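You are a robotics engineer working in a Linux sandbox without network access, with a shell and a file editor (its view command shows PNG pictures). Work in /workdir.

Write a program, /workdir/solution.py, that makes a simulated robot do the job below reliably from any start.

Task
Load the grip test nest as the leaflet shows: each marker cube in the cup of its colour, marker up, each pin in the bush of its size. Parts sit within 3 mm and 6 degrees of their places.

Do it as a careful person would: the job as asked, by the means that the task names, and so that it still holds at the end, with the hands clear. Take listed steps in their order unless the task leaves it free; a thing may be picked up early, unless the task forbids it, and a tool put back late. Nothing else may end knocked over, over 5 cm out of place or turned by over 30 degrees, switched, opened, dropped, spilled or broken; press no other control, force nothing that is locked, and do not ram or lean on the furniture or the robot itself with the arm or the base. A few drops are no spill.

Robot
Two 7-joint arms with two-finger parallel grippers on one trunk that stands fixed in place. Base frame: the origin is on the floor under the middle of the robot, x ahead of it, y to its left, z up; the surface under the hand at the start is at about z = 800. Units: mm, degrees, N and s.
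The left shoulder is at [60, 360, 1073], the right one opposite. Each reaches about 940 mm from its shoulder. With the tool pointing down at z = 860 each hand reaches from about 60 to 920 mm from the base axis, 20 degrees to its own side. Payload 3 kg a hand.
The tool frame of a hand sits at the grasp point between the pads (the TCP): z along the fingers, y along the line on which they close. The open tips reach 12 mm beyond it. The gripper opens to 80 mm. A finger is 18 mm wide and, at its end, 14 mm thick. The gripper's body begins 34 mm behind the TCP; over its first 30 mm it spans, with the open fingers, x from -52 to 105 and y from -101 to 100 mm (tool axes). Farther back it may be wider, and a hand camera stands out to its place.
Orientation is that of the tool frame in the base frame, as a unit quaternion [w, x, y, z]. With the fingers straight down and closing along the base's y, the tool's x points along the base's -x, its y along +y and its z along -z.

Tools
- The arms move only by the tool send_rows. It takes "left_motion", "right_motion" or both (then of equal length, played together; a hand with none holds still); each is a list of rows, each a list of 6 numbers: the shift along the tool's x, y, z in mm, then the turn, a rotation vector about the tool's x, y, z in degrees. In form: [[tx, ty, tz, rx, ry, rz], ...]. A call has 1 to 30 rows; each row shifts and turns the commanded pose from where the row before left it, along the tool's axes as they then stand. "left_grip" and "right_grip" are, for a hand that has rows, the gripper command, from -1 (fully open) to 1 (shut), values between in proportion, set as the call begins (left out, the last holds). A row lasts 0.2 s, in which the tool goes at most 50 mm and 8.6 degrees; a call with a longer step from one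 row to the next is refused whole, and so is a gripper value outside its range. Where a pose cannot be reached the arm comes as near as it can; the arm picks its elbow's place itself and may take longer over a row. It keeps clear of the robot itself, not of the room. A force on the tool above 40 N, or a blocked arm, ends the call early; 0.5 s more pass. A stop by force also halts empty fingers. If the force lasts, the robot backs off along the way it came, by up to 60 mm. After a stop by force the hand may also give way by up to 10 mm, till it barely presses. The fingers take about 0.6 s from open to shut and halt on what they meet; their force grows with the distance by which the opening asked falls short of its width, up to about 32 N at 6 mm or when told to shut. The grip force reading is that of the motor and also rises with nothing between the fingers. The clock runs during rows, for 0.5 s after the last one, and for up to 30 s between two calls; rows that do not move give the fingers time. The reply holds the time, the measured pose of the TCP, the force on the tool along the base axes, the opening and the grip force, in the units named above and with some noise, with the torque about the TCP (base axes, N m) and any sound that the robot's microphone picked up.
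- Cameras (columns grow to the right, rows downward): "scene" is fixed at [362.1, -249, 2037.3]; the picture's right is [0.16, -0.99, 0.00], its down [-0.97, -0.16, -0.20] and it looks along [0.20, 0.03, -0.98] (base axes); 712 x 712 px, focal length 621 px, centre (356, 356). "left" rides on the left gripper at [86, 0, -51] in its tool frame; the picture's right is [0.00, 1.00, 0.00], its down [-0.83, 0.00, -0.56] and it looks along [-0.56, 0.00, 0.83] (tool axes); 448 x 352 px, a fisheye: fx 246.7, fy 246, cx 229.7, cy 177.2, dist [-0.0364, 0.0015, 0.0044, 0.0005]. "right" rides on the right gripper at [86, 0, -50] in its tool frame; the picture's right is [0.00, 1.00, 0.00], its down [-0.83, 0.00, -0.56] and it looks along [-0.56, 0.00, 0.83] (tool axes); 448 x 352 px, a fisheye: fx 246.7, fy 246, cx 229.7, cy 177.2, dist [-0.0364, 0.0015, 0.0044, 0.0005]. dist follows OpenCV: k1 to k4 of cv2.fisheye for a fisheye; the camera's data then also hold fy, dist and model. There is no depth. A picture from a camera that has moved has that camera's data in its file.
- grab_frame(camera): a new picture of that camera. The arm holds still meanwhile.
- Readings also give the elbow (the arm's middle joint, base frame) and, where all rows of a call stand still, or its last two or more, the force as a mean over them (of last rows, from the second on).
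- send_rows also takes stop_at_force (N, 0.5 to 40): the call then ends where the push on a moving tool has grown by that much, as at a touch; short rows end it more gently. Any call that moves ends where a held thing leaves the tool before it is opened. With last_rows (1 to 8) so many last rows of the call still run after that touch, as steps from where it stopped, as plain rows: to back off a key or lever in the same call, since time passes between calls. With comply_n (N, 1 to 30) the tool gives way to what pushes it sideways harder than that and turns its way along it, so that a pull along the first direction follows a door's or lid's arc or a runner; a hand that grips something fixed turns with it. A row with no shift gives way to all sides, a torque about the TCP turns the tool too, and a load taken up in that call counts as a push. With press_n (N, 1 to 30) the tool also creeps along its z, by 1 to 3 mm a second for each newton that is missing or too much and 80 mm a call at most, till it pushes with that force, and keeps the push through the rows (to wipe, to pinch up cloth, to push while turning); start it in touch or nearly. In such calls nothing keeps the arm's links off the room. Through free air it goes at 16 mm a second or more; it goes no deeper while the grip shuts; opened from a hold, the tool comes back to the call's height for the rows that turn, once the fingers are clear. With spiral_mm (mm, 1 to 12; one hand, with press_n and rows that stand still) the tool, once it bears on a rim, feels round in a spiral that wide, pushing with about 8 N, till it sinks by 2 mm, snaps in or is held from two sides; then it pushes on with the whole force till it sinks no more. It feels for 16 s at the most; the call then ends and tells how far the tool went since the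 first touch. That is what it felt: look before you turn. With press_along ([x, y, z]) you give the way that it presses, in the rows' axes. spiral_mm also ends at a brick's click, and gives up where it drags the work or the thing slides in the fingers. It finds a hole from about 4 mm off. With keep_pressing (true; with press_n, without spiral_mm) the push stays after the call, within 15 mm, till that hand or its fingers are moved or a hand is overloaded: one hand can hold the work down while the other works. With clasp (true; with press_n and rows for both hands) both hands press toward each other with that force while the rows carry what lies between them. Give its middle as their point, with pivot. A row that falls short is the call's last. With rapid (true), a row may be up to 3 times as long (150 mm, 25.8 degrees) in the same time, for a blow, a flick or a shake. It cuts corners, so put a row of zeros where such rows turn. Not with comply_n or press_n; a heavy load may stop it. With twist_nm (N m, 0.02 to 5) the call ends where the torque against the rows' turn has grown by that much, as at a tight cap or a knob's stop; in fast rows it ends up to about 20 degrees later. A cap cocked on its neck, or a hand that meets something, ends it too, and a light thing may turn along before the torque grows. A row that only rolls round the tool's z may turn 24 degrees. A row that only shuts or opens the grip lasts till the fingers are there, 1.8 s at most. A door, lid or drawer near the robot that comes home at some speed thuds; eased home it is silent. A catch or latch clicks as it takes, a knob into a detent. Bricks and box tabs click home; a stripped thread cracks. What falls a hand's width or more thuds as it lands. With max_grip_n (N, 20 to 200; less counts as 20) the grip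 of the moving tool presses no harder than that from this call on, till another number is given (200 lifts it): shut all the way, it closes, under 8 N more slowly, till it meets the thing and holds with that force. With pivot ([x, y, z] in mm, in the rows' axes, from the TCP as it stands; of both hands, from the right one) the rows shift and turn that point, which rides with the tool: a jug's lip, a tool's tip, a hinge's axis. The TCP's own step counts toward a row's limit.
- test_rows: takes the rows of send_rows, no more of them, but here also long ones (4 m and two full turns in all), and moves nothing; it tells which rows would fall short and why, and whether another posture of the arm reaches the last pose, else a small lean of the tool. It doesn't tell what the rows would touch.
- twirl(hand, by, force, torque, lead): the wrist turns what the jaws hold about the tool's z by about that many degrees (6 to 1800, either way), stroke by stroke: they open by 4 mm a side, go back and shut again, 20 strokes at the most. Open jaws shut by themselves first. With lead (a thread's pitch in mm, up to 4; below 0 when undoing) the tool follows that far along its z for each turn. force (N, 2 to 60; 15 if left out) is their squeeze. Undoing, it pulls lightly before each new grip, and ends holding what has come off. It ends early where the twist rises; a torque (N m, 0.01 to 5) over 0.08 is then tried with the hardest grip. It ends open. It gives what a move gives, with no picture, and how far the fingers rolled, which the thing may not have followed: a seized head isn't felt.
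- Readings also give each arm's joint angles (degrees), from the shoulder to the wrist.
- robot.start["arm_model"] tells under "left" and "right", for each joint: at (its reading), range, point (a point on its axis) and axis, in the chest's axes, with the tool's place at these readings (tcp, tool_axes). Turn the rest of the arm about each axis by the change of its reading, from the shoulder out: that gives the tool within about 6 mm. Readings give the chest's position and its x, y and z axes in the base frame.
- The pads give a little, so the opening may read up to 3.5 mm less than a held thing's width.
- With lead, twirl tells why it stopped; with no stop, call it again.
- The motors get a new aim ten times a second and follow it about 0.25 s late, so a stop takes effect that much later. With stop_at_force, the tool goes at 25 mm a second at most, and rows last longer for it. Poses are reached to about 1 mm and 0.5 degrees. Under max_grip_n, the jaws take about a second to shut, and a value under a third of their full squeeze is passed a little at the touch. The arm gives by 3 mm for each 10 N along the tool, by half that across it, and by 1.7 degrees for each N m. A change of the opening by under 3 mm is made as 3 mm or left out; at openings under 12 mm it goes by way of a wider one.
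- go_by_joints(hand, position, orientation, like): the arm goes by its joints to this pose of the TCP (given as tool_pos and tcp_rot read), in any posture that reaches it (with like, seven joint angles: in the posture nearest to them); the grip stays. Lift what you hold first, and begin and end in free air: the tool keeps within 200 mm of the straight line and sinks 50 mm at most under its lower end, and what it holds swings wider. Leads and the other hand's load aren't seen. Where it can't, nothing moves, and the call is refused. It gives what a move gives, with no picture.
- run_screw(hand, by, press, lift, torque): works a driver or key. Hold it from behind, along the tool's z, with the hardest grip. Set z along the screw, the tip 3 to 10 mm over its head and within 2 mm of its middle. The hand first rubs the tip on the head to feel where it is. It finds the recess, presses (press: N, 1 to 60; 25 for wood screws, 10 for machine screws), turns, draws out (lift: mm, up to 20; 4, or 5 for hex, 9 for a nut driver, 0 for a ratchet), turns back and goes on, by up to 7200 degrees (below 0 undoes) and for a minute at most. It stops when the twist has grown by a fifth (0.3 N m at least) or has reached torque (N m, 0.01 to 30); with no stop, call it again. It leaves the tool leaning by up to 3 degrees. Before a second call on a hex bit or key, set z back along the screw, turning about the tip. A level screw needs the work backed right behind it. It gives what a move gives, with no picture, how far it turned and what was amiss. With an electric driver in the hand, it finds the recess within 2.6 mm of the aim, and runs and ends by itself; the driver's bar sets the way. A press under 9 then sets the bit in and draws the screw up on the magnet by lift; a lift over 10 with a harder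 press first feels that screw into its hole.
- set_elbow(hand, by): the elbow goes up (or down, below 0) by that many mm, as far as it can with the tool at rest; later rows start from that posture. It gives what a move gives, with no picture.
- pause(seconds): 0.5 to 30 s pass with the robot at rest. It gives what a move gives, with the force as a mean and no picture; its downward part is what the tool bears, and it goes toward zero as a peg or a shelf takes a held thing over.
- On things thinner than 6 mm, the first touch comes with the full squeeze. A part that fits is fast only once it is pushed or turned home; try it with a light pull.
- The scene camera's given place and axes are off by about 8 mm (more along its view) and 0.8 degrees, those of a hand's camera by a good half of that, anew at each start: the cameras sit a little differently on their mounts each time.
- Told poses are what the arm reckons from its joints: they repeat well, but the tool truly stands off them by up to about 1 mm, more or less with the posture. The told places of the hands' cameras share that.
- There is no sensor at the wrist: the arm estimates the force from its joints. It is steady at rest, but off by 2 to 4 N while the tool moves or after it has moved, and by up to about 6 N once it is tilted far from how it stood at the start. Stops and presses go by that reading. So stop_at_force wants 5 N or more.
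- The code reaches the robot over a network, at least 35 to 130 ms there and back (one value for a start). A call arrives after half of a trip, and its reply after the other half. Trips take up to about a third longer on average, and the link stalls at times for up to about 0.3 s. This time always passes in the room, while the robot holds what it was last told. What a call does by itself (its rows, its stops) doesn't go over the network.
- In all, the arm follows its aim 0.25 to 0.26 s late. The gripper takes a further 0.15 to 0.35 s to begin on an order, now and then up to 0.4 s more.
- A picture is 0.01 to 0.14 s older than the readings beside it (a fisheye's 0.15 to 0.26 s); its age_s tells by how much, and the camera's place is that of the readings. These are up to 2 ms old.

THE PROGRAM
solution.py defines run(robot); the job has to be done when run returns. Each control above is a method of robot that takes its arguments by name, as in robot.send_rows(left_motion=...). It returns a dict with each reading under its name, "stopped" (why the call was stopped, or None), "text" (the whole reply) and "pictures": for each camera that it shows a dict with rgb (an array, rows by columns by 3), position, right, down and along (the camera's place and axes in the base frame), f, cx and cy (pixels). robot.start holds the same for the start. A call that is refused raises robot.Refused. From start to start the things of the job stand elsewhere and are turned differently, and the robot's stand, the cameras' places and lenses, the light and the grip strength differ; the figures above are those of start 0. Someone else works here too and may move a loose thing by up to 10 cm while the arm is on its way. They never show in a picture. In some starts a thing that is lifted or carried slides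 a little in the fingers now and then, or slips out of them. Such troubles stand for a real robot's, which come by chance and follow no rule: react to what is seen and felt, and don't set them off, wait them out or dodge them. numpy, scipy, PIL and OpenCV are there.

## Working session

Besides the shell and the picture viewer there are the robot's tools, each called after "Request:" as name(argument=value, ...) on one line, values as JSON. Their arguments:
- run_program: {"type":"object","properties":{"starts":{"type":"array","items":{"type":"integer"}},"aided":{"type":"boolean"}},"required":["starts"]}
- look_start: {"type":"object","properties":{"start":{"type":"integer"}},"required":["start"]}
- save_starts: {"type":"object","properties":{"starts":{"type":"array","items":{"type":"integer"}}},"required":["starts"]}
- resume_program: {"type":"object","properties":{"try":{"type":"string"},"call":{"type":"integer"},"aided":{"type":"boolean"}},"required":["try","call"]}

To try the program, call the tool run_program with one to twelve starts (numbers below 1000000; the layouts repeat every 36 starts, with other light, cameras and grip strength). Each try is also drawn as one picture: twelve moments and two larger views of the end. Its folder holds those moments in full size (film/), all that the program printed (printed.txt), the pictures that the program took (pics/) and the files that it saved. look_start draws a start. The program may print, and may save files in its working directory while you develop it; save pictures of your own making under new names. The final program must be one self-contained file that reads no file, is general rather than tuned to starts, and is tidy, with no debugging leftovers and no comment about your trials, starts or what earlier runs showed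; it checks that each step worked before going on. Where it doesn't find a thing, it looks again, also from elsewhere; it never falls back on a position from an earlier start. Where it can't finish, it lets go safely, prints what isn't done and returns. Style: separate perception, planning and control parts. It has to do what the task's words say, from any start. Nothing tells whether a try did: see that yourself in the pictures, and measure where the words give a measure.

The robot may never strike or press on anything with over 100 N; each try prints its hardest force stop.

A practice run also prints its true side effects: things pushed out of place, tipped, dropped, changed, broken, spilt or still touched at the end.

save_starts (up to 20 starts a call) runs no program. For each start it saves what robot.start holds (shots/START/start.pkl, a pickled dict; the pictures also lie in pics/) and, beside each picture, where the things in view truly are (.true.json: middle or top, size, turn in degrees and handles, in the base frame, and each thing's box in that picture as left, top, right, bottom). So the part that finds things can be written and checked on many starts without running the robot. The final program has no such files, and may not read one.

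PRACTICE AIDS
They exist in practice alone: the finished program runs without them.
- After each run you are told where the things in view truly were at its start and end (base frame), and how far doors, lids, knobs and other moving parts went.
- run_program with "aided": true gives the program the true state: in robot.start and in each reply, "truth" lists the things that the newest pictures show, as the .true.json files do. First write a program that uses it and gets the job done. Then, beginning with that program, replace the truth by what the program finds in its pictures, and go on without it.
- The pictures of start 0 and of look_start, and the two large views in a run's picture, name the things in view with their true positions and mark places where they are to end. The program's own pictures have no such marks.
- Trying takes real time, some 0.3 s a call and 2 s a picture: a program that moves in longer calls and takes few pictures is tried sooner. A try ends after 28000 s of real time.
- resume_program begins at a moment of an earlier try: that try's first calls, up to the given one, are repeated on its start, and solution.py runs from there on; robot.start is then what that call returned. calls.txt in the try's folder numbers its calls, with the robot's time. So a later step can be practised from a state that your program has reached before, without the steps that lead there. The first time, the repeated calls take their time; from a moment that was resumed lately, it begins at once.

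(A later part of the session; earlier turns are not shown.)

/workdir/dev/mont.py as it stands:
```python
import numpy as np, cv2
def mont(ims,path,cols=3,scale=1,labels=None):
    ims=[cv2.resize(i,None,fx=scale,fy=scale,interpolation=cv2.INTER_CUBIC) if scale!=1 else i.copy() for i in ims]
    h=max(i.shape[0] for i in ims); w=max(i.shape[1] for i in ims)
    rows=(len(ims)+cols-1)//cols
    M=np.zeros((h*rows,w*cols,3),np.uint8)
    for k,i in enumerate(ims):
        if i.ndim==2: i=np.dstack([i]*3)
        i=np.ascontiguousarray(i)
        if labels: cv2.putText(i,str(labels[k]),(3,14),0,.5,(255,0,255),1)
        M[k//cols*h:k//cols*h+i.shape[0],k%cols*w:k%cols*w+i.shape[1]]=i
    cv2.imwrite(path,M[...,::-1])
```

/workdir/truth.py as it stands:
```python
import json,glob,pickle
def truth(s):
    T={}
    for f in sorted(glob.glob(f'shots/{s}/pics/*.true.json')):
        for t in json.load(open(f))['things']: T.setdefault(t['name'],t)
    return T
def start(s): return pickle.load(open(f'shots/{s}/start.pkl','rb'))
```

```bash
cd /workdir && cat src/g_control.py; cat dev/hooks.py
```

```text
# ======================================================================================
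# Control
# ======================================================================================

STILL = [[0.0] * 6]
ROWS_PER_CALL = 30
TOUCH_FORCE, PUSH_FORCE = 7.0, 12.0
HOVER = 9.0  # of a held part over the rim of its seat, or over the bench, for the last look
ATTEMPTS = 30  # carries and setbacks for one part
ROUNDS = 3  # of loading and inspecting
SWEEP = [(x, y, SEARCH_Z) for y in (-800.0, -500.0, -200.0, 100.0, 400.0) for x in (450.0, 780.0)]


class Setback(Exception):
    """A step did not work, but the job can go on from a fresh look."""

    blame = 7.0  # the cost, in planning, of trying the same pose again


class Slip(Setback):
    """The part has left the fingers, which says little against the way it was held."""

    blame = 2.0


class Missing(Exception):
    """A thing is nowhere to be seen."""


class Arm:
    """One arm with its gripper and camera, and the part that it holds."""

    def __init__(self, robot, hand):
        self.robot, self.hand, self.mount = robot, hand, Mount()
        self.part = self.grip = None
        self.caution = 0.0  # added to the room that its paths leave
        self.note(robot.start)
        camera = View(robot.start["pictures"][hand], self.mount).told
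        self.tool_from_camera = inverse(camera) @ self.tool

    def note(self, reply):
        w, x, y, z = reply[f"{self.hand}_tcp_rot"]
        self.tool = pose(reply[f"{self.hand}_tool_pos"], Rotation.from_quat((x, y, z, w)).as_matrix())
        self.opening = reply[f"{self.hand}_width"]
        self.joints = np.array(reply[f"{self.hand}_joint angles"])

    def call(self, control, **arguments):
        try:
            return getattr(self.robot, control)(**arguments)
        except self.robot.Refused as refusal:
            raise Setback(f"the robot refused {control}: {refusal}") from refusal

    def look(self):
        picture = self.call("grab_frame", camera=self.hand)["pictures"][self.hand]
        return View(picture, self.mount, self.tool_from_camera, self.opening)

    # Moving

    def send(self, rows, opening=None, **options):
        """Plays the rows and returns why they were stopped, if they were."""
        if opening is not None:
            options[f"{self.hand}_grip"] = 1.0 - opening / 40.0
        for first in range(0, len(rows), ROWS_PER_CALL):
            options[f"{self.hand}_motion"] = rows[first:first + ROWS_PER_CALL]
            reply = self.call("send_rows", **options)
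            self.note(reply)
            if self.part and self.opening < self.part.width - 4.5:
                self.part.whereabouts = pos(self.tool)
                self.part = self.grip = None
                raise Slip("it slipped out of the fingers")
            if reply["stopped"]:
                return reply["stopped"]
        return None

    def follow(self, poses, step=20.0, opening=None):
        """Goes through the poses in free air."""
        stopped = self.send(rows_along(np.array([self.tool, *poses]), step) + STILL, opening)
        if stopped:
            self.send(STILL * 3)
            self.caution += 25.0
            raise Setback(stopped)
        if not within(apart(self.tool, poses[-1]), (8.0, 4.0)):
            raise Setback(f"the {self.hand} arm fell short of its aim")

    def reaches(self, path):
        rows = rows_along(np.array([self.tool, *path]), 120.0, 25.0)[:ROWS_PER_CALL]
        return "fall short" not in self.call("test_rows", **{f"{self.hand}_motion": rows})["text"]

    def travel(self, goal, world, opening=None):
        """Goes over everything on the bench to the goal, or to as low above it as is safe."""
        body = gripper(max(self.opening, opening or 0.0))
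        if self.part:
            body += self.part.solid.placed(self.grip)
        obstacles = world.obstacles() + keep_out(world, self.part)
        margin = min(self.caution, 100.0) + (16.0 if self.part else 24.0)
        for bend in (0.0, 0.5, 1.0):
            path = plan_path(self.hand, self.tool, self.joints[-1], goal, body, obstacles, margin, bend)
            if self.reaches(path):
                return self.follow(path, 30.0 if self.part else 45.0, opening)
        raise Setback(f"the way is out of the {self.hand} arm's reach")

    def park(self, world):
        """Goes out of the way, and brings back an elbow that has wandered."""
        home = PARKED[self.hand]
        if apart(self.tool, home)[0] > 20.0:
            self.travel(home, world)
        if np.abs(self.joints - PARKED_JOINTS).max() > 6.0:
            x, y, z, w = Rotation.from_matrix(rot(home)).as_quat().tolist()
            self.note(self.call("go_by_joints", hand=self.hand, position=pos(home).tolist(),
                                orientation=[w, x, y, z], like=PARKED_JOINTS))

    def rise(self, height):
        self.follow([shifted(self.tool, height * way_out(self.tool))], 18.0)

    def feel_along(self, shift, step, force=TOUCH_FORCE):
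        """Goes slowly by the shift, or till it touches something."""
        poses = np.array([self.tool, shifted(self.tool, shift)])
        self.send(rows_along(poses, step), stop_at_force=force)

    def height_over(self, goal):
        return pos(self.tool)[2] - pos(goal)[2]

    # Handling a part

    def take(self, part, place, grasp):
        """Lowers the open fingers round the part at that place, grips it and lifts it."""
        self.follow([shifted(grasp, 28.0 * way_out(grasp))])
        self.feel_along(pos(grasp) - pos(self.tool), 3.5)
        if self.height_over(grasp) > 3.0:
            self.rise(36.0)
            raise Setback("the fingers met something on the way down")
        grip = clamped(part, inverse(self.tool) @ place)
        self.send(STILL * 6, opening=0.0)
        if not -4.0 < self.opening - part.width < 2.0:
            self.let_go(part)
            raise Setback("the fingers did not close on it squarely")
        self.part, self.grip = part, grip
        self.rise(36.0)

    def line_up(self, goal):
        """Sinks in short steps till the foot of the held part is right over its place."""
        foot = pos(self.grip) - self.part.drop(goal @ self.grip) * rot(goal)[2]
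        for _ in range(3):
            error = (transform(goal, foot) - transform(self.tool, foot)) * (1, 1, 0)
            if np.linalg.norm(error) > 0.4:
                self.follow([shifted(self.tool, error - 1.7 * Z)])

    def set_down(self, goal, depth):
        """Lowers the held part by feel; depth is that of its seat, or 0 on the bench."""
        slack = depth / 2 if depth else 14.0
        self.feel_along(-(self.height_over(goal) + 9.0) * Z, 2.2)
        if depth and self.height_over(goal) > slack:  # it may be on the chamfer
            self.feel_along(-(self.height_over(goal) + 9.0) * Z, 2.2, PUSH_FORCE)
        if depth and self.part.round and abs(self.height_over(goal) - depth) < 6.0:
            self.send(STILL * 3, press_n=10.0, spiral_mm=4.0,
                      press_along=(-rot(self.tool)[2]).tolist())
        if not -6.5 < self.height_over(goal) < slack:
            self.rise(depth + 25.0 - self.height_over(goal))
            raise Setback("it did not come to rest at the height of its place")

    def let_go(self, part):
        self.part = self.grip = None
        self.send(STILL * 4, opening=open_for(part))
        self.rise(65.0)


class Job:
    """Surveys the bench, loads the parts one by one and checks the result."""

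    def __init__(self, robot):
        self.world, self.scene_mount = World(), Mount()
        self.arms = {hand: Arm(robot, hand) for hand in HANDS}
        self.first_overview = self.overview_before_part = None
        self.failures, self.searched = [], []

    def holding_arm(self):
        return next((arm for arm in self.arms.values() if arm.part), None)

    def make_way_for(self, hand):
        """Parks the arms, all but the one named."""
        for arm in self.arms.values():
            if arm.hand != hand:
                arm.park(self.world)

    @contextlib.contextmanager
    def trying(self, arm, tool):
        """Holds a setback against the tool pose at which it came about."""
        try:
            yield
        except Setback as setback:
            self.failures.append(Failure(arm.hand, tool, setback.blame))
            raise

    @staticmethod
    def persist(step, tries=4):
        """Repeats a step that meets with a setback."""
        for _ in range(tries - 1):
            try:
                return step()
            except Setback as setback:
                print(f"Trying again: {setback}")
        return step()

    # Looking

    def overview(self):
        """A picture of the whole bench with the arms out of the way."""
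        self.make_way_for(None)
        reply = self.arms["right"].call("grab_frame", camera="scene")
        view = View(reply["pictures"]["scene"], self.scene_mount)
        self.world.glance(view)
        return view

    def look_round(self, target, headings=(-60, 0, 60), distance=230.0, hand=None):
        """Views of a point from several sides, by the given hand or else the nearer one."""
        hand = hand or min(HANDS, key=lambda side: np.linalg.norm(target - SHOULDERS[side]))
        self.make_way_for(hand)
        views = []
        for heading in headings:
            vantage = plan_view(self.world, hand, target, heading, distance)
            if vantage is not None:
                with contextlib.suppress(Setback):
                    self.arms[hand].travel(vantage, self.world)
                    views.append(self.arms[hand].look())
        return views

    def sweep(self):
        """Views of the whole bench from the hands, one after the other."""
        for point in np.array(SWEEP):
            yield from self.look_round(point, (0,), 330.0)

    def survey(self):
        """Finds the fixtures, and how the three cameras sit."""
        world = self.world
        overview = self.overview()
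        for thing in world.fixtures:
            if thing.pose is None and not any(world.see(thing, [v], UPRIGHT) for v in self.sweep()):
                raise Setback(f"the {thing.name} was not found")
        racked = world.contents(world.rack)
        for hand, things in (("right", [world.nest]), ("left", racked or [world.rack])):
            middle = np.mean([pos(thing.pose) for thing in things], axis=0)
            views = self.look_round(middle, (-50, 0, 50), 260.0, hand)
            if len(views) < 2 or not world.calibrate_hand(things, views):
                raise Setback(f"the {hand} camera's views do not agree")
        self.first_overview = overview = self.overview()
        world.calibrate_scene(overview, [world.nest, *racked])
        for thing in (world.bench, world.block, *world.contents(None)):
            world.see(thing, [overview], ON_LEVEL)

    def search_at(self, part, spot):
        self.searched.append(spot)
        views = self.look_round(spot)
        return bool(views) and self.world.discover(part, views, spot)

    def find(self, part):
        """Follows up what the overview suggests, then goes over the whole bench."""
        earlier = [self.overview_before_part, self.first_overview]
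        leads = self.world.leads(part, self.overview(), earlier, self.searched)
        if any(self.search_at(part, spot) for spot in leads[:8]):
            return
        for view in self.sweep():
            if any(self.search_at(part, spot) for spot in self.world.coloured_spots(part, view)[:2]):
                return
        raise Missing("it was not found")

    def inspect(self):
        world = self.world
        self.overview()
        views = self.look_round(pos(world.nest.pose) + 40.0 * Z, (-40, 40), hand="right")
        if not views:
            raise Setback("the nest could not be looked at")
        for part in world.contents(world.nest):
            world.confirm(part, views)

    # Loading

    def fetch(self, part):
        """Picks the part up, after a look from just above it."""
        world = self.world
        for _ in range(4):
            if part.pose is None:
                self.find(part)
            if part.holder is world.nest:
                return
            plan, expected = plan_transfer(world, part, self.failures), part.pose
            if plan is None:
                world.forget(part)
                raise Setback("no hand can take it where it is")
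            self.make_way_for(plan.hand)
            arm, grasp = self.arms[plan.hand], expected @ inverse(plan.grip)
            with self.trying(arm, grasp):
                arm.travel(shifted(grasp, 70.0 * way_out(grasp)), world, open_for(part))
                seen = world.see(part, [arm.look()])
                if not seen:
                    self.overview()
                if within(part.misfit(part.pose, expected), (6.0, 6.0)):
                    place = world.at_rest(part)
                    world.forget(part)
                    if seen:
                        return arm.take(part, place, place @ inverse(plan.grip))
        raise Setback("it does not stay in one place")

    def aim(self, arm, plan, nest_at_planning):
        """Looks at the held part and the nest; returns the tool pose that puts the part in place."""
        view, nest = arm.look(), self.world.nest
        arm.grip = see_held(arm.part, arm.grip, view)
        target = plan.target
        if plan.seated:
            view.hand += arm.part.solid.grown(1.0).placed(view.tool @ arm.grip)
            if not self.world.see(nest, [view], ON_LEVEL if arm.part.round else TRACK):
                arm.caution += 50.0
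                raise Setback("the nest is not in sight")
            target = nest.pose @ inverse(nest_at_planning) @ target
        return target @ inverse(arm.grip)

    def approach(self, arm, plan, depth):
        """Brings the part close over its place; returns the goal, or None if that has changed."""
        nest, planned = self.world.nest.pose, plan.target @ inverse(arm.grip)
        arm.travel(shifted(planned, (depth + 20.0) * Z), self.world)
        rough = self.aim(arm, plan, nest)
        if not within(apart(rough, planned), (10.0, 6.0)):
            return None
        arm.follow([shifted(rough, (depth + HOVER) * Z)])
        if not plan.seated:
            return rough
        goal = self.aim(arm, plan, nest)
        if not within(apart(goal, rough), (4.0, 2.0)):
            return None
        arm.line_up(goal)
        return goal

    def deliver(self, arm, to_seat=True):
        """Puts the held part into its seat or, where a new grip is needed, on the bench."""
        world, part = self.world, arm.part
        plan = plan_place(world, part, arm.hand, arm.grip[None], np.zeros(1), pos(arm.tool),
                          self.failures, to_seat)
        if plan is None:
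            raise Setback("there is no place for it")
        depth = world.nest.depth(part) if plan.seated else 0.0
        with self.trying(arm, plan.target @ inverse(arm.grip)):
            goal = self.approach(arm, plan, depth)
            if goal is None:
                return
            arm.set_down(goal, depth)
        world.put(part, goal @ arm.grip)
        world.set_holder(part, world.nest if plan.seated else None)
        arm.let_go(part)
        if plan.seated:
            world.confirm(part, [arm.look()])

    def load(self, part):
        self.failures, self.searched = [], []
        for arm in self.arms.values():
            arm.caution = 0.0
        self.overview_before_part = self.persist(self.overview)
        for _ in range(ATTEMPTS):
            try:
                if self.holding_arm():
                    self.deliver(self.holding_arm())
                elif part.holder is self.world.nest:
                    break
                else:
                    self.fetch(part)
            except Setback as setback:
                print(f"{part.name}: {setback}")
            except Missing as missing:
                print(f"{part.name}: {missing}")
                break
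        self.empty_hands()

    def empty_hands(self):
        """Sets down a part that is still held: on a bare spot, or else straight below."""
        for _ in range(4):
            if self.holding_arm():
                with contextlib.suppress(Setback):
                    self.deliver(self.holding_arm(), to_seat=False)
        arm = self.holding_arm()
        if arm:
            with contextlib.suppress(Setback):
                arm.feel_along((TABLE_Z - pos(arm.tool)[2]) * Z, 3.5)
                arm.let_go(arm.part)

    def run(self):
        try:
            self.persist(self.survey)
            for _ in range(ROUNDS):
                if self.world.to_do():
                    for part in self.world.to_do():
                        self.load(part)
                    self.persist(self.inspect)
        except Setback as setback:
            print(f"Stopping: {setback}")
        for arm in self.arms.values():
            with contextlib.suppress(Setback):
                arm.park(self.world)
        names = ", ".join(part.name for part in self.world.to_do())
        print(f"Not done. Not in the nest: {names}." if names else "All parts are in the nest.")


def run(robot):
    Job(robot).run()


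# ---------------- development hooks ----------------
import pickle as _pk, time as _time, traceback as _tb, sys as _sys
np.set_printoptions(suppress=True, precision=2, linewidth=170)
_LOG = []
def _log(*a):
    s = ' '.join(str(x) for x in a); _LOG.append(s)
    if _ECHO: print(s)
_ECHO = False
def _d(T): return '%s y%.1f t%.1f' % (pos(T), yaw_of(T), angle_between(rot(T)[:, 2], Z))
class _Rec:
    def __init__(s, robot): s._r = robot; s.start = robot.start; s.Refused = robot.Refused; s.calls = []; s.pics = 0
    def __getattr__(s, name):
        def call(**k):
            try: r = getattr(s._r, name)(**k)
            except s.Refused as e:
                s.calls.append((name, k, str(e))); _log('REFUSED', name, e); raise
            s.calls.append((name, k, r)); n = len(s.calls)
            if name == 'grab_frame': _log('#%d' % n, 'pic', k['camera'])
            elif name == 'test_rows':
                if 'short' in r['text']: _log('#%d' % n, 'test', r['text'][:400])
            else:
                h = 'left' if 'left_motion' in k or k.get('hand') == 'left' else 'right'; q = r[h + '_tcp_rot']
                _log('#%d' % n, '%.0fs' % r['clock'], h[0], len(k.get(h + '_motion', [])), r[h + '_tool_pos'], tool_angles(Rotation.from_quat([*q[1:], q[0]]).as_matrix()).round(1), 'w', r[h + '_width'], 'F', r[h + '_ft_force'], 'q', np.round(r[h + '_joint angles']).astype(int), [a for a in k if 'motion' not in a] or '', (r['stopped'] or '')[:60], r['text'][-300:] if 'spiral_mm' in k else '')
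            return r
        return call
def _wrap(owner, name, after):
    f = owner[name] if isinstance(owner, dict) else getattr(owner, name)
    def g(*a, **k):
        before = getattr(a[1], 'pose', None) if len(a) > 1 else None
        t = _time.process_time(); r = f(*a, **k); after(r, _time.process_time() - t, before, *a, **k); return r
    if isinstance(owner, dict): owner[name] = g
    else: setattr(owner, name, g)
def _sight(r, t, before, w, thing, views, play=None):
    _log('   sight', thing.name, len(views), 'none' if r is None else '%s m%.2f n%.0f' % (_d(r.pose), merit(r), r.count), '' if r is None or before is None else 'd %s' % twist_between(before, r.pose), '%.1fs' % t)
_wrap(World, 'sighting', _sight)
_wrap(World, 'calibrate_hand', lambda r, t, b, w, things, views: _log('   calib', r, twist_between(np.eye(4), views[0].mount.offset)))
_wrap(World, 'calibrate_scene', lambda r, t, b, w, view, known: _log('   calib scene', twist_between(np.eye(4), view.mount.offset)))
def _held(r, t, b, part, grip, view):
    f = fit(part, view.tool @ r, [view], Boxes(), SLID * 0.0001, (1.5,), rot(view.tool))
    _log('   held', part.name, pos(r), 'd', twist_between(grip, r), 'm%.2f n%.0f' % (merit(f), f.count), '%.1fs' % t)
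_wrap(globals(), 'see_held', _held)
_wrap(globals(), 'plan_transfer', lambda r, t, b, w, part, *a: _log('PLAN', part.name, 'none' if r is None else '%s seat=%s cost %.1f' % (r.hand, r.seated, r.cost), '%.1fs' % t))
_wrap(World, 'confirm', lambda r, t, b, w, part, views: _log('   CHECK', part.name, 'lost' if part.pose is None else np.array(part.misfit(part.pose, w.nest.seat(part)))))
_wrap(World, 'leads', lambda r, t, b, *a: _log('   LEADS', [x[:2].round().tolist() for x in r[:8]]))
_wrap(globals(), 'plan_place', lambda r, t, b, w, part, hand, grips, *a: len(grips) == 1 and _log('PLACE', part.name, 'none' if r is None else 'seat=%s cost %.1f %s' % (r.seated, r.cost, _d(r.target))))
_wrap(World, 'discover', lambda r, t, b, w, part, views, spot: _log('   DISCOVER', part.name, spot, len(views), r, _d(part.pose) + ' m%.2f' % merit(fit(part, part.pose, views, w.solids(part), ON_LEVEL * .001, (1.5,))) if r else '', part.holder and part.holder.name, '%.1fs' % t))
_init = Setback.__init__
def _sb(s, *a): _init(s, *a); _log('SETBACK', *a)
Setback.__init__ = _sb
_run = run
def run(robot):
    rec = _Rec(robot)
    try: _run(rec)
    except Exception: _log(_tb.format_exc()); print(_tb.format_exc()[-1500:])
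    finally:
        if not _ECHO:
            open('log.txt', 'w').write('\n'.join(_LOG) + '\n'); _pk.dump((rec.start, rec.calls), open('rec.pkl', 'wb'))
```

Request:
run_program(starts=[30,5])

```text
start 30: the program ran to its end; ended at 573 s after 356 calls; force stops 0; side effects: none; picture: runs/008_start30/film.png
truly, at the start (base frame, mm): grip test nest middle [778.0, -338.0, 827.0], turned -105.0 degrees; blue marker cube middle [857.0, -795.0, 819.0], turned -93.0 degrees; green marker cube middle [692.0, 11.0, 827.0], turned -97.0 degrees; orange marker cube middle [757.0, 3.0, 827.0], turned -97.0 degrees; red marker cube middle [700.0, 77.0, 827.0], turned -98.0 degrees; yellow marker cube middle [765.0, 69.0, 827.0], turned -98.0 degrees; copper pin middle [828.0, 221.0, 836.0], turned -104.0 degrees; steel pin middle [838.0, 262.0, 836.0], turned -104.0 degrees; brass pin middle [848.0, 303.0, 836.0], turned -104.0 degrees; chequered calibration board middle [705.0, 235.0, 807.0], turned -86.0 degrees; parts scale tare button middle [664.0, 385.0, 819.0], slid to -0.0 (shut 0.0, open 2.0); blank sheet middle [792.0, -328.0, 800.0], its own corners [[643.0, -223.0, 800.0], [643.0, -433.0, 800.0], [940.0, -433.0, 800.0], [940.0, -223.0, 800.0]], 100% lying open; cube rack middle [724.0, 7.0, 811.0], turned -97.0 degrees; pin block middle [838.0, 262.0, 815.0], turned -104.0 degrees; parts scale middle [750.0, 440.0, 809.0], turned -90.0 degrees
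truly, at the end (base frame, mm): grip test nest middle [779.0, -337.0, 827.0], turned -104.0 degrees; blue marker cube middle [754.0, -330.0, 861.0], turned -59.0 degrees; green marker cube middle [711.0, -255.0, 831.0], turned -89.0 degrees; orange marker cube middle [680.0, -374.0, 831.0], turned -134.0 degrees; red marker cube middle [799.0, -404.0, 845.0], turned -104.0 degrees; yellow marker cube middle [828.0, -287.0, 845.0], turned -74.0 degrees; copper pin middle [893.0, -303.0, 838.0], turned 105.0 degrees; steel pin middle [879.0, -362.0, 838.0], turned -115.0 degrees; brass pin middle [864.0, -420.0, 838.0], turned -165.0 degrees
truly, parts that move: parts scale tare button slides from 0 (shut) to 2 (open) mm: -0 at the start, -0 to -0 on the way, -0 at the end; console power switch turns from -12 (shut) to 12 (open) degrees: 12 at the start, 12 to 12 on the way, 12 at the end; clear button slides from 0 (shut) to 3 (open) mm: -0 at the start, -0 to -0 on the way, -0 at the end; red stop button slides from 0 (shut) to 8 (open) mm: 0 at the start, 0 to 0 on the way, 0 at the end; scan button slides from 0 (shut) to 3 (open) mm: -0 at the start, -0 to -0 on the way, -0 at the end; calibrate button slides from 0 (shut) to 3 (open) mm: -0 at the start, -0 to -0 on the way, -0 at the end; clamp wheel turns from 0 (shut) to 360 (open) degrees: 350 at the start, 350 to 350 on the way, 350 at the end
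copper: the nest is not in sight
copper: the nest is not in sight
steel: it slipped out of the fingers
All parts are in the nest.

start 5: the program ran to its end; ended at 506 s after 309 calls; force stops 0; side effects: none; picture: runs/008_start5/film.png
truly, at the start (base frame, mm): grip test nest middle [667.0, -203.0, 827.0], turned -82.0 degrees; blue marker cube middle [757.0, -695.0, 819.0], turned -93.0 degrees; green marker cube middle [729.0, 83.0, 827.0], turned -85.0 degrees; orange marker cube middle [794.0, 89.0, 827.0], turned -85.0 degrees; red marker cube middle [723.0, 149.0, 827.0], turned -86.0 degrees; yellow marker cube middle [789.0, 155.0, 827.0], turned -86.0 degrees; copper pin middle [737.0, 288.0, 836.0], turned -115.0 degrees; steel pin middle [755.0, 326.0, 836.0], turned -115.0 degrees; brass pin middle [773.0, 364.0, 836.0], turned -115.0 degrees; chequered calibration board middle [605.0, 335.0, 807.0], turned -86.0 degrees; pin block middle [755.0, 326.0, 815.0], turned -115.0 degrees; parts scale tare button middle [564.0, 485.0, 819.0], slid to -0.0 (shut 0.0, open 2.0); blank sheet middle [692.0, -228.0, 800.0], its own corners [[543.0, -123.0, 800.0], [543.0, -333.0, 800.0], [840.0, -333.0, 800.0], [840.0, -123.0, 800.0]], 100% lying open; parts scale middle [650.0, 540.0, 809.0], turned -90.0 degrees; cube rack middle [761.0, 86.0, 811.0], turned -85.0 degrees; red stop button middle [935.0, 245.0, 870.0], slid to 0.0 (shut 0.0, open 8.0)
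truly, at the end (base frame, mm): grip test nest middle [666.0, -202.0, 827.0], turned -82.0 degrees; blue marker cube middle [640.0, -205.0, 861.0], turned -38.0 degrees; green marker cube middle [572.0, -154.0, 831.0], turned -67.0 degrees; orange marker cube middle [587.0, -274.0, 831.0], turned -112.0 degrees; red marker cube middle [708.0, -258.0, 845.0], turned -82.0 degrees; yellow marker cube middle [692.0, -138.0, 845.0], turned -52.0 degrees; copper pin middle [760.0, -129.0, 838.0], turned -172.0 degrees; steel pin middle [767.0, -189.0, 838.0], turned -170.0 degrees; brass pin middle [776.0, -248.0, 838.0], turned 172.0 degrees; parts scale tare button middle [564.0, 485.0, 819.0], slid to -0.0 (shut 0.0, open 2.0)
truly, parts that move: parts scale tare button slides from 0 (shut) to 2 (open) mm: -0 at the start, -0 to -0 on the way, -0 at the end; red stop button slides from 0 (shut) to 8 (open) mm: 0 at the start, 0 to 0 on the way, 0 at the end; scan button slides from 0 (shut) to 3 (open) mm: -0 at the start, -0 to -0 on the way, -0 at the end; console power switch turns from -12 (shut) to 12 (open) degrees: 12 at the start, 12 to 12 on the way, 12 at the end; calibrate button slides from 0 (shut) to 3 (open) mm: -0 at the start, -0 to -0 on the way, -0 at the end; clear button slides from 0 (shut) to 3 (open) mm: -0 at the start, -0 to -0 on the way, -0 at the end; camera dial turns from -45 (shut) to 45 (open) degrees: -45 at the start, -45 to -45 on the way, -45 at the end
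steel: it did not come to rest at the height of its place
All parts are in the nest.
```

```bash
cd /workdir && grep -n -B22 -A12 "SETBACK" runs/008_start30/log.txt | cut -c1-210 | head -150
```

```text
300-PLACE copper seat=False cost 10.0 [520. -20. 830.] y-175.0 t0.0
301-#194 303s l 17 [520.0, -20.1, 861.3] [-39.8  -0.1  -0.1] w 20.5 F [0.5, -0.2, -1.4] q [ 23  26  17 117 -13  38   8]   
302-#195 pic left
303-   held copper [ 0.62  0.2  13.79] d [ 1.04  0.2  -0.01  0.16  0.    0.  ] m0.83 n30 0.5s
304-#196 305s l 4 [520.2, -20.7, 853.0] [-40.2   0.   -0.1] w 20.5 F [-0.6, 0.5, -1.4] q [ 23  28  17 117 -13  37   8]   
305-#197 307s l 10 [520.3, -20.8, 843.6] [-40.2  -0.   -0.3] w 20.5 F [0.1, 0.6, 1.2] q [ 23  29  16 117 -14  36   8] ['stop_at_force'] stopped in row 8 (left hand): the force on the tool changed  
306-#198 308s l 4 [520.3, -20.8, 843.6] [-40.2  -0.   -0.3] w 32.4 F [0.3, 0.6, 0.9] q [ 23  29  16 117 -14  36   8] ['left_grip']  
307-#199 310s l 7 [520.2, -21.1, 908.8] [-40.2  -0.   -0.3] w 32.4 F [1.0, 1.2, -1.4] q [ 22  22  19 116 -10  44   6]   
308-PLAN copper right seat=True cost 2.9 0.8s
309-#201 316s l 19 [319.3, 618.6, 1121.9] [30.1  0.2 -0.1] w 32.4 F [-0.2, -0.9, 1.2] q [-23 -36 -18 144 -12  72  -4]   
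310-#203 320s r 18 [518.9, -19.6, 919.4] [ 34.7 -22.2  -0.1] w 32.4 F [-0.5, 1.0, 1.4] q [ 22  12  13 137 -15   9  13] ['right_grip']  
311-#204 pic right
312-   sight copper 1 [518.17 -18.61 829.56] y-175.0 t0.2 m0.80 n57 d [-1.83  1.39 -0.44  0.16 -0.   -0.  ] 0.0s
313-#205 322s r 6 [519.2, -19.0, 871.5] [ 35.2 -21.8   0. ] w 32.4 F [-2.2, 1.1, -1.4] q [ 27  19   7 136 -21   3  18]   
314-#206 325s r 10 [517.7, -18.7, 844.4] [ 35.2 -21.8   0. ] w 32.4 F [0.9, 1.5, -0.8] q [ 31  23   2 136 -23   0  20] ['stop_at_force']  
315-#207 327s r 6 [517.8, -18.8, 844.6] [ 35.2 -21.8   0. ] w 20.5 F [1.0, 1.4, 0.0] q [ 31  23   2 136 -23   0  20] ['right_grip']  
316-#208 328s r 5 [517.2, -18.9, 880.1] [ 35.2 -21.8   0. ] w 20.5 F [0.7, 1.2, -5.2] q [ 26  18   8 137 -20   4  17]   
317-PLACE copper seat=True cost 1.3 [ 894.33 -289.2   838.  ] y134.4 t0.0
318-#210 333s r 19 [893.9, -289.5, 942.6] [-15.5 -21.7   0.2] w 20.5 F [-0.9, 2.0, -1.7] q [ 9 53 -5 63 -6 44 26]   
319-#211 pic right
320-   held copper [ 5.5   1.5  13.32] d [ 0.56  1.5  -0.22 -0.06  0.    0.02] m0.70 n31 0.7s
321-   sight nest 1 none  0.9s
322:SETBACK the nest is not in sight
323-PLACE copper seat=True cost 2.3 [ 894.33 -289.2   838.  ] y179.4 t0.0
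324-#213 338s r 11 [895.5, -289.9, 995.8] [ 29.8 -22.3   0.1] w 20.5 F [-1.8, 2.3, -1.9] q [ -5  51  14  60  -1  50 -27]   
325-#214 pic right
326-   held copper [ 5.71  1.5  13.24] d [ 0.21 -0.01 -0.08 -0.02  0.    0.01] m0.75 n33 0.6s
327-   sight nest 1 none  0.6s
328:SETBACK the nest is not in sight
329-PLACE copper seat=True cost 2.8 [ 894.33 -289.2   838.  ] y104.4 t0.0
330-#216 342s r 15 [893.6, -290.0, 1043.8] [-45.1 -21.6   0.3] w 20.5 F [-1.1, 0.5, -3.6] q [ 12  62 -11  30  -8  75  54]   
331-#217 pic right
332-   held copper [ 5.55  1.53 13.31] d [-0.16  0.03  0.07  0.03  0.   -0.01] m0.75 n33 0.5s
333-   sight nest 1 [ 778.88 -334.54  799.15] y-105.7 t0.9 m0.92 n134 d [ -0.63 -15.17  -0.85  -0.82   0.35  -0.07] 0.6s
334-PLACE copper seat=True cost 2.5 [ 893.97 -303.98  836.02] y104.3 t0.9
335-#219 346s r 4 [893.7, -305.2, 1042.0] [-45.1 -22.2   1.2] w 20.5 F [0.0, 0.5, -2.7] q [ 12  60 -12  35  -8  73  54]   
336-#220 pic right
337-   held copper [ 5.67  1.52 13.27] d [ 0.12 -0.   -0.04  0.07  0.   -0.03] m0.78 n34 0.7s
338-   sight nest 1 [ 778.23 -333.1   799.98] y-105.4 t0.0 m0.90 n124 d [-0.65  1.44  0.84  0.82 -0.34  0.3 ] 0.1s
339-#221 350s r 11 [891.8, -304.2, 882.9] [-45.3 -21.9  -0.2] w 20.5 F [-0.7, 2.5, -1.5] q [ 13  62 -12  54  -9  51  59]   
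340-#222 pic right
--
382-#253 409s r 5 [518.3, -17.8, 880.6] [ 35.2 -12.    0.1] w 12.2 F [-1.8, 3.0, -2.1] q [ 31  17   5 131  -5  19   6]   
383-PLACE steel seat=True cost 0.5 [ 877.98 -346.98  838.  ] y-105.6 t0.0
384-#255 413s r 20 [877.9, -347.2, 939.9] [ 14.3 -12.   -0.4] w 12.2 F [-0.6, 1.3, -2.0] q [  2  54  -2  58   6  56 -17]   
385-#256 pic right
386-   held steel [ 3.91  1.56 14.09] d [ 0.94  1.56 -0.21 -0.01  0.    0.  ] m0.62 n34 0.5s
387-   sight nest 1 [ 777.73 -334.52  800.  ] y-105.4 t0.0 m0.91 n105 d [ -1.56 -15.04   0.    -0.    -0.     0.12] 0.5s
388-PLACE steel seat=True cost 0.6 [ 876.48 -361.81  838.  ] y-105.4 t0.0
389-#258 416s r 4 [878.0, -362.7, 941.7] [ 14.5 -12.2   0.2] w 12.2 F [-1.1, 0.7, -2.1] q [  0  53  -2  59   6  56 -18]   
390-#259 pic right
391-   held steel [ 3.82  1.63 14.1 ] d [-0.09  0.07  0.01  0.08 -0.   -0.02] m0.57 n32 0.6s
392-   sight nest 1 [ 778.02 -334.21  800.01] y-105.5 t0.0 m0.89 n104 d [ 0.29  0.31  0.01  0.   -0.   -0.01] 0.1s
393-#260 418s r 6 [877.6, -363.2, 883.5] [ 14.8 -11.8  -0.2] w 12.2 F [0.2, 0.8, -1.6] q [  0  58  -2  59   6  51 -19]   
394-#261 pic right
395-   held steel [-1.29  1.93 28.29] d [-5.11  0.31 14.19  0.74 19.53 -0.24] m0.64 n34 0.7s
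396-   sight nest 1 [ 778.07 -334.14  800.03] y-105.6 t0.0 m0.69 n67 d [ 0.05  0.08  0.02  0.   -0.   -0.12] 0.6s
397-PLACE steel seat=True cost 1.8 [ 876.76 -361.65  838.04] y-60.6 t0.0
398-#263 423s r 12 [871.2, -376.3, 951.2] [ 58.7 -31.7  -1.1] w 12.2 F [-0.3, -1.2, -1.5] q [-19  53  20  64  16  54 -75]   
399-#264 pic right
400-   held steel [ 8.2   1.77 14.64] d [  9.48  -0.16 -13.65  -0.14 -30.8   -0.2 ] m0.70 n45 0.5s
401-   sight nest 1 [ 778.03 -335.37  800.01] y-105.5 t0.0 m0.75 n84 d [-0.04 -1.23 -0.02 -0.    0.    0.11] 0.1s
402-PLACE steel seat=False cost 10.1 [ 700. -540.  830.] y-139.8 t0.0
403-#266 427s r 15 [707.5, -543.8, 930.1] [-19.3  -0.8  -0.6] w 0.0 F [0.2, 1.2, -0.9] q [ -5  30 -12  98   9  52  -2]  stopped in row 14 (right hand): the held thing left the tool 
404:SETBACK it slipped out of the fingers
405-#268 430s r 13 [319.7, -620.0, 1120.0] [-30.1  -0.1  -0.1] w 0.0 F [0.1, 2.0, -1.9] q [-19 -37 -22 144 -13  72  -3]   
406-#269 pic scene
407-   sight bench 1 [ 980.11 -638.07  800.  ] y-90.5 t0.0 m0.92 n72 d [ 0.01  0.   -0.    0.   -0.    0.  ] 0.0s
408-   sight nest 1 [ 779.31 -319.54  800.  ] y-105.5 t0.0 m0.87 n162 d [ 1.28 15.82 -0.01  0.   -0.   -0.07] 0.1s
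409-   sight rack 1 [726.59   6.04 800.  ] y-97.9 t0.0 m0.49 n94 d [ 3.03 -2.25  0.26  0.1  -0.17  0.01] 0.0s
410-   sight pin block 1 [841.99 266.35 800.  ] y-101.5 t0.0 m0.51 n38 d [ 3.02  3.33 -0.57 -0.33 -0.02  1.81] 0.9s
411-   LEADS [[718.0, -509.0], [708.0, -544.0], [878.0, -347.0], [688.0, -358.0], [813.0, -383.0], [774.0, -297.0], [827.0, -270.0], [723.0, -233.0]]
412-#271 435s r 13 [705.5, -467.3, 956.6] [-72.8  -0.3   0. ] w 0.0 F [-1.5, 1.6, -1.0] q [ -4  25  -6 101   2  54  62]   
413-#272 pic right
414-#274 438s r 11 [676.7, -499.8, 956.9] [-12.4   0.1   0. ] w 0.0 F [-0.2, 0.2, -1.1] q [-15  21   2 107  -1  52   0]   
415-#275 pic right
416-#277 441s r 11 [689.6, -540.3, 957.6] [47.2  0.  -0.3] w 0.0 F [-0.4, 1.0, -1.3] q [-24  25  10 101  -5  54 -60]   
```

```bash
cd /workdir && grep -n -B26 -A22 "SETBACK" runs/008_start5/log.txt | cut -c1-420 | head -150; cat dev/util.py
```

```text
343-PLAN steel right seat=True cost 0.1 0.5s
344-#222 364s l 18 [321.3, 619.9, 1121.4] [30.  -0.3  0.1] w 25.6 F [0.8, 1.2, -0.4] q [-23 -36 -19 144 -12  71  -4]   
345-#224 369s r 20 [558.5, 60.9, 921.6] [35.2 -0.1  0.1] w 24.5 F [1.7, 0.1, 1.1] q [ 26  28  16 103 -10  50  12] ['right_grip']  
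346-#225 pic right
347-   sight steel 1 [558.68  57.84 829.5 ] y-174.9 t0.1 m0.64 n46 d [-1.32 -2.16 -0.5   0.09 -0.06  0.  ] 0.0s
348-#226 371s r 6 [558.7, 57.5, 871.5] [35.2 -0.1  0.1] w 24.5 F [1.4, -0.2, -0.4] q [ 26  33  15 104 -12  44  12]   
349-#227 373s r 10 [558.5, 57.7, 844.8] [35.2 -0.1  0.1] w 24.5 F [1.1, 0.4, -0.5] q [ 27  36  14 104 -13  42  13] ['stop_at_force']  
350-#228 375s r 6 [558.6, 57.5, 844.8] [35.2 -0.3 -0.3] w 12.6 F [1.0, -0.9, -0.6] q [ 26  36  15 104 -12  42  13] ['right_grip']  
351-#229 377s r 5 [558.8, 58.3, 880.1] [35.2  0.4  0. ] w 12.6 F [0.4, -0.7, -0.8] q [ 26  32  16 104 -11  46  12]   
352-PLACE steel seat=True cost 0.0 [ 771.68 -201.44  838.  ] y156.7 t0.0
353-#231 381s r 15 [771.0, -202.6, 942.0] [ 6.9 -0.5 -0.4] w 12.6 F [0.4, -0.7, -0.4] q [ 8 39  6 80 -4 60  8]   
354-#232 pic right
355-   held steel [-0.21  0.21 14.79] d [-0.    0.21 -0.01  0.14  0.   -0.  ] m0.61 n26 0.5s
356-   sight nest 1 [ 664.2  -202.65  800.  ] y-83.6 t0.0 m0.88 n107 d [-5.74 10.8  -0.    0.    0.   -0.34] 0.6s
357-PLACE steel seat=True cost 0.0 [ 766.01 -191.24  838.  ] y156.4 t0.0
358-#234 384s r 4 [766.1, -190.8, 942.5] [ 6.4  0.2 -0. ] w 12.6 F [2.3, -0.4, 0.5] q [ 9 39  6 80 -4 61  9]   
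359-#235 pic right
360-   held steel [-0.14  0.3  14.77] d [ 0.07  0.09 -0.02 -0.02  0.    0.  ] m0.59 n26 0.5s
361-   sight nest 1 [ 664.33 -202.75  800.01] y-83.6 t0.0 m0.93 n115 d [ 0.14 -0.1   0.   -0.   -0.   -0.03] 0.1s
362-#236 386s r 6 [766.4, -192.1, 882.5] [ 6.3 -0.2 -0.1] w 12.6 F [1.3, -0.9, 0.0] q [ 9 44  5 82 -4 54  9]   
363-#237 pic right
364-   held steel [ 0.51  0.29 14.75] d [ 0.65 -0.01 -0.02 -0.08  0.    0.  ] m0.61 n27 0.5s
365-   sight nest 1 [ 664.16 -203.14  800.03] y-83.6 t0.0 m0.91 n100 d [-0.18 -0.39  0.02  0.   -0.    0.08] 0.1s
366-#238 390s r 20 [766.3, -191.6, 867.1] [ 6.3 -0.2 -0.1] w 12.2 F [1.4, -0.3, 2.3] q [10 45  5 82 -4 53  9] ['stop_at_force'] stopped in row 11 (right hand): the force on the tool change 
367-#239 391s r 13 [766.9, -190.9, 867.7] [ 6.3 -0.2 -0.1] w 12.2 F [0.8, 0.5, 2.5] q [10 45  5 82 -4 53  9] ['stop_at_force'] stopped in row 6 (right hand): the force on the tool changed 
368-#240 393s r 5 [765.9, -192.1, 898.4] [ 6.3 -0.2 -0.1] w 12.2 F [1.1, -1.2, -1.8] q [ 9 42  5 82 -4 56  9]   
369:SETBACK it did not come to rest at the height of its place
370-PLACE steel seat=True cost 0.2 [ 765.96 -191.64  838.03] y-173.6 t0.0
371-#242 396s r 9 [766.4, -191.5, 942.2] [36.5  0.1 -0. ] w 12.2 F [1.3, -1.7, -0.1] q [  6  40  10  80  -8  61 -19]   
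372-#243 pic right
373-   held steel [ 2.89  0.21 27.81] d [ 2.38 -0.08 13.06 -0.01 -0.    0.  ] m0.78 n42 0.6s
374-   sight nest 1 [ 662.43 -203.65  800.01] y-83.7 t0.0 m0.87 n116 d [-1.73 -0.52 -0.02 -0.    0.   -0.13] 0.1s
375-PLACE steel seat=True cost 0.2 [ 764.25 -192.38  838.01] y-173.7 t0.0
376-#245 398s r 4 [766.9, -191.2, 954.9] [36.9 -0.4  0.3] w 12.2 F [2.5, -1.5, -0.8] q [  6  39  11  80  -8  62 -20]   
377-#246 pic right
378-   held steel [ 2.91  0.14 27.81] d [ 0.02 -0.07  0.   -0.13 -0.    0.  ] m0.71 n38 0.6s
379-   sight nest 1 [ 662.89 -203.05  800.01] y-83.8 t0.0 m0.87 n115 d [ 0.47  0.61  0.    0.   -0.   -0.12] 0.1s
380-#247 401s r 6 [767.2, -189.9, 897.0] [35.9  0.  -0. ] w 12.2 F [1.3, -0.6, 0.1] q [  6  43  10  81  -8  56 -18]   
381-#248 pic right
382-   held steel [ 3.51  0.27 27.81] d [ 0.6   0.13 -0.01  0.05  0.   -0.  ] m0.66 n36 0.7s
383-   sight nest 1 [ 662.07 -203.35  800.03] y-83.6 t0.0 m0.82 n89 d [-0.82 -0.3   0.02  0.   -0.    0.2 ] 0.1s
384-#249 406s r 20 [767.1, -189.8, 867.6] [35.9  0.  -0. ] w 12.2 F [0.4, 0.5, 0.4] q [  6  46  10  82  -8  54 -18] ['stop_at_force'] stopped in row 18 (right hand): the force on the tool change 
385-#250 408s r 4 [767.1, -189.8, 867.6] [35.9  0.  -0. ] w 25.2 F [0.9, 0.6, -0.5] q [  6  46  10  82  -8  54 -18] ['right_grip']  
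386-#251 410s r 7 [766.5, -189.9, 932.0] [35.9  0.  -0. ] w 25.2 F [2.1, 0.6, 0.4] q [  6  40  10  80  -8  60 -18]   
387-#252 pic right
388-   sight nest 1 [ 663.18 -202.11  800.01] y-83.1 t0.0 m0.85 n92 d [ 1.11  1.23 -0.02 -0.    0.    0.52] 0.1s
389-   sight steel 1 [ 764.4  -190.26  838.  ] y-173.1 t0.0 m0.71 n35 d [-0.49 -0.48 -0.01 -0.   -0.    0.  ] 0.0s
390-   CHECK steel [0.68 0.  ]
391-#254 414s r 18 [321.9, -621.3, 1121.0] [-29.9   0.2   0.1] w 25.2 F [2.2, -0.3, -0.7] q [-28 -35 -15 144  -9  71  -7]   
import sys,pickle; sys.path.insert(0,'/workdir'); sys.path.insert(0,'/workdir/dev')
from core import *
from mont import mont
from truth import truth,start
np.set_printoptions(suppress=True,precision=2,linewidth=160)
def tool_of(r,h):
    q=r[h+'_tcp_rot']; return pose(r[h+'_tool_pos'],Rotation.from_quat([*q[1:],q[0]]).as_matrix())
def load(path,M):
    S=pickle.load(open(path,'rb'))
    return [View(s[2]['pictures'][s[1]],M[s[1]],*((inverse(View(s[2]['pictures'][s[1]],Mount()).told)@tool_of(s[3],s[1]),s[3][s[1]+'_width']) if s[1]!='scene' else ())) for s in S]
def mounts(): return {k:Mount() for k in ('left','right','scene')}
def draw(view,items,others=Boxes(),k=2,crop=None):
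    im=cv2.resize(view.rgb,None,fx=k,fy=k,interpolation=cv2.INTER_CUBIC); allp=[]
    for t,p in items:
        rest=Boxes.join(u.solid.placed(q) for u,q in items if u is not t)
        g=visible_edges(t,p,view,others+rest); m=match_edges(view,g,1.5)
        for q in view.project(g.points): cv2.circle(im,tuple(((q+.5)*k-.5).round().astype(int).tolist()),1,(255,0,255),-1); allp.append(q)
        for q in m.pixels: cv2.circle(im,tuple(((q+.5)*k-.5).round().astype(int).tolist()),1,(0,255,255),-1)
    if crop and allp:
        c=(np.mean(allp,0)*k).astype(int); x=int(np.clip(c[0]-crop//2,0,im.shape[1]-crop)); y=int(np.clip(c[1]-crop//2,0,im.shape[0]-crop)); im=im[y:y+crop,x:x+crop]
    return im
def desc(T): return '%s yaw %.2f tilt %.2f'%(pos(T),yaw_of(T),angle_between(rot(T)[:,2],Z))
def wire(im,view,boxes,k,col=(0,255,0)):
    for F,h in zip(boxes.frames,boxes.halves):
        for ax in range(3):
            i,j=[a for a in range(3) if a!=ax]
            for si in (1,-1):
                for sj in (1,-1):
                    P=np.zeros((30,3)); P[:,ax]=np.linspace(-h[ax],h[ax],30); P[:,i]=si*h[i]; P[:,j]=sj*h[j]
                    q=view.project(transform(F,P)); ok=view.within(q,0)
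                    q=((q+.5)*k-.5).round().astype(int)
                    for a in range(29):
                        if ok[a] and ok[a+1]: cv2.line(im,tuple(q[a].tolist()),tuple(q[a+1].tolist()),col,1)
    return im
def big(view,k): return cv2.resize(view.rgb,None,fx=k,fy=k,interpolation=cv2.INTER_CUBIC)
import glob,re
def run_dir(n): return '/workdir/runs/%03d_start%d'%n if isinstance(n,tuple) else glob.glob('/workdir/runs/%03d_*'%n)[0]
def load_rec(n):
    d=run_dir(n); S,C=pickle.load(open(d+'/rec.pkl','rb')); M=mounts(); cam=None
    for l in open(d+'/log.txt'):
        m=re.match(r'#\d+ pic (\w+)',l)
        if m: cam=m.group(1)
        m=re.match(r'\s+calib (\w+) \[(.*)\]',l)
        if m: M['scene' if m.group(1)=='scene' else cam].offset=nudged(np.eye(4),np.array(m.group(2).split(),float))
    tfc={h:inverse(View(S['pictures'][h],Mount()).told)@tool_of(S,h) for h in HANDS}; V={}; last=S
    for i,(name,k,r) in enumerate(C,1):
        if name=='grab_frame':
            c=k['camera']; V[i]=View(r['pictures'][c],M[c],*((tfc[c],last[c+'_width']) if c!='scene' else ())); V[i].cam=c
        elif isinstance(r,dict) and 'clock' in r: last=r
    return V,M

def calls(n): return pickle.load(open(run_dir(n)+'/rec.pkl','rb'))[1]
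def loglines(n): return open(run_dir(n)+'/log.txt').read().split('\n')
def nums(s): return np.array(re.findall(r'-?\d+\.?\d*',s),float)
```

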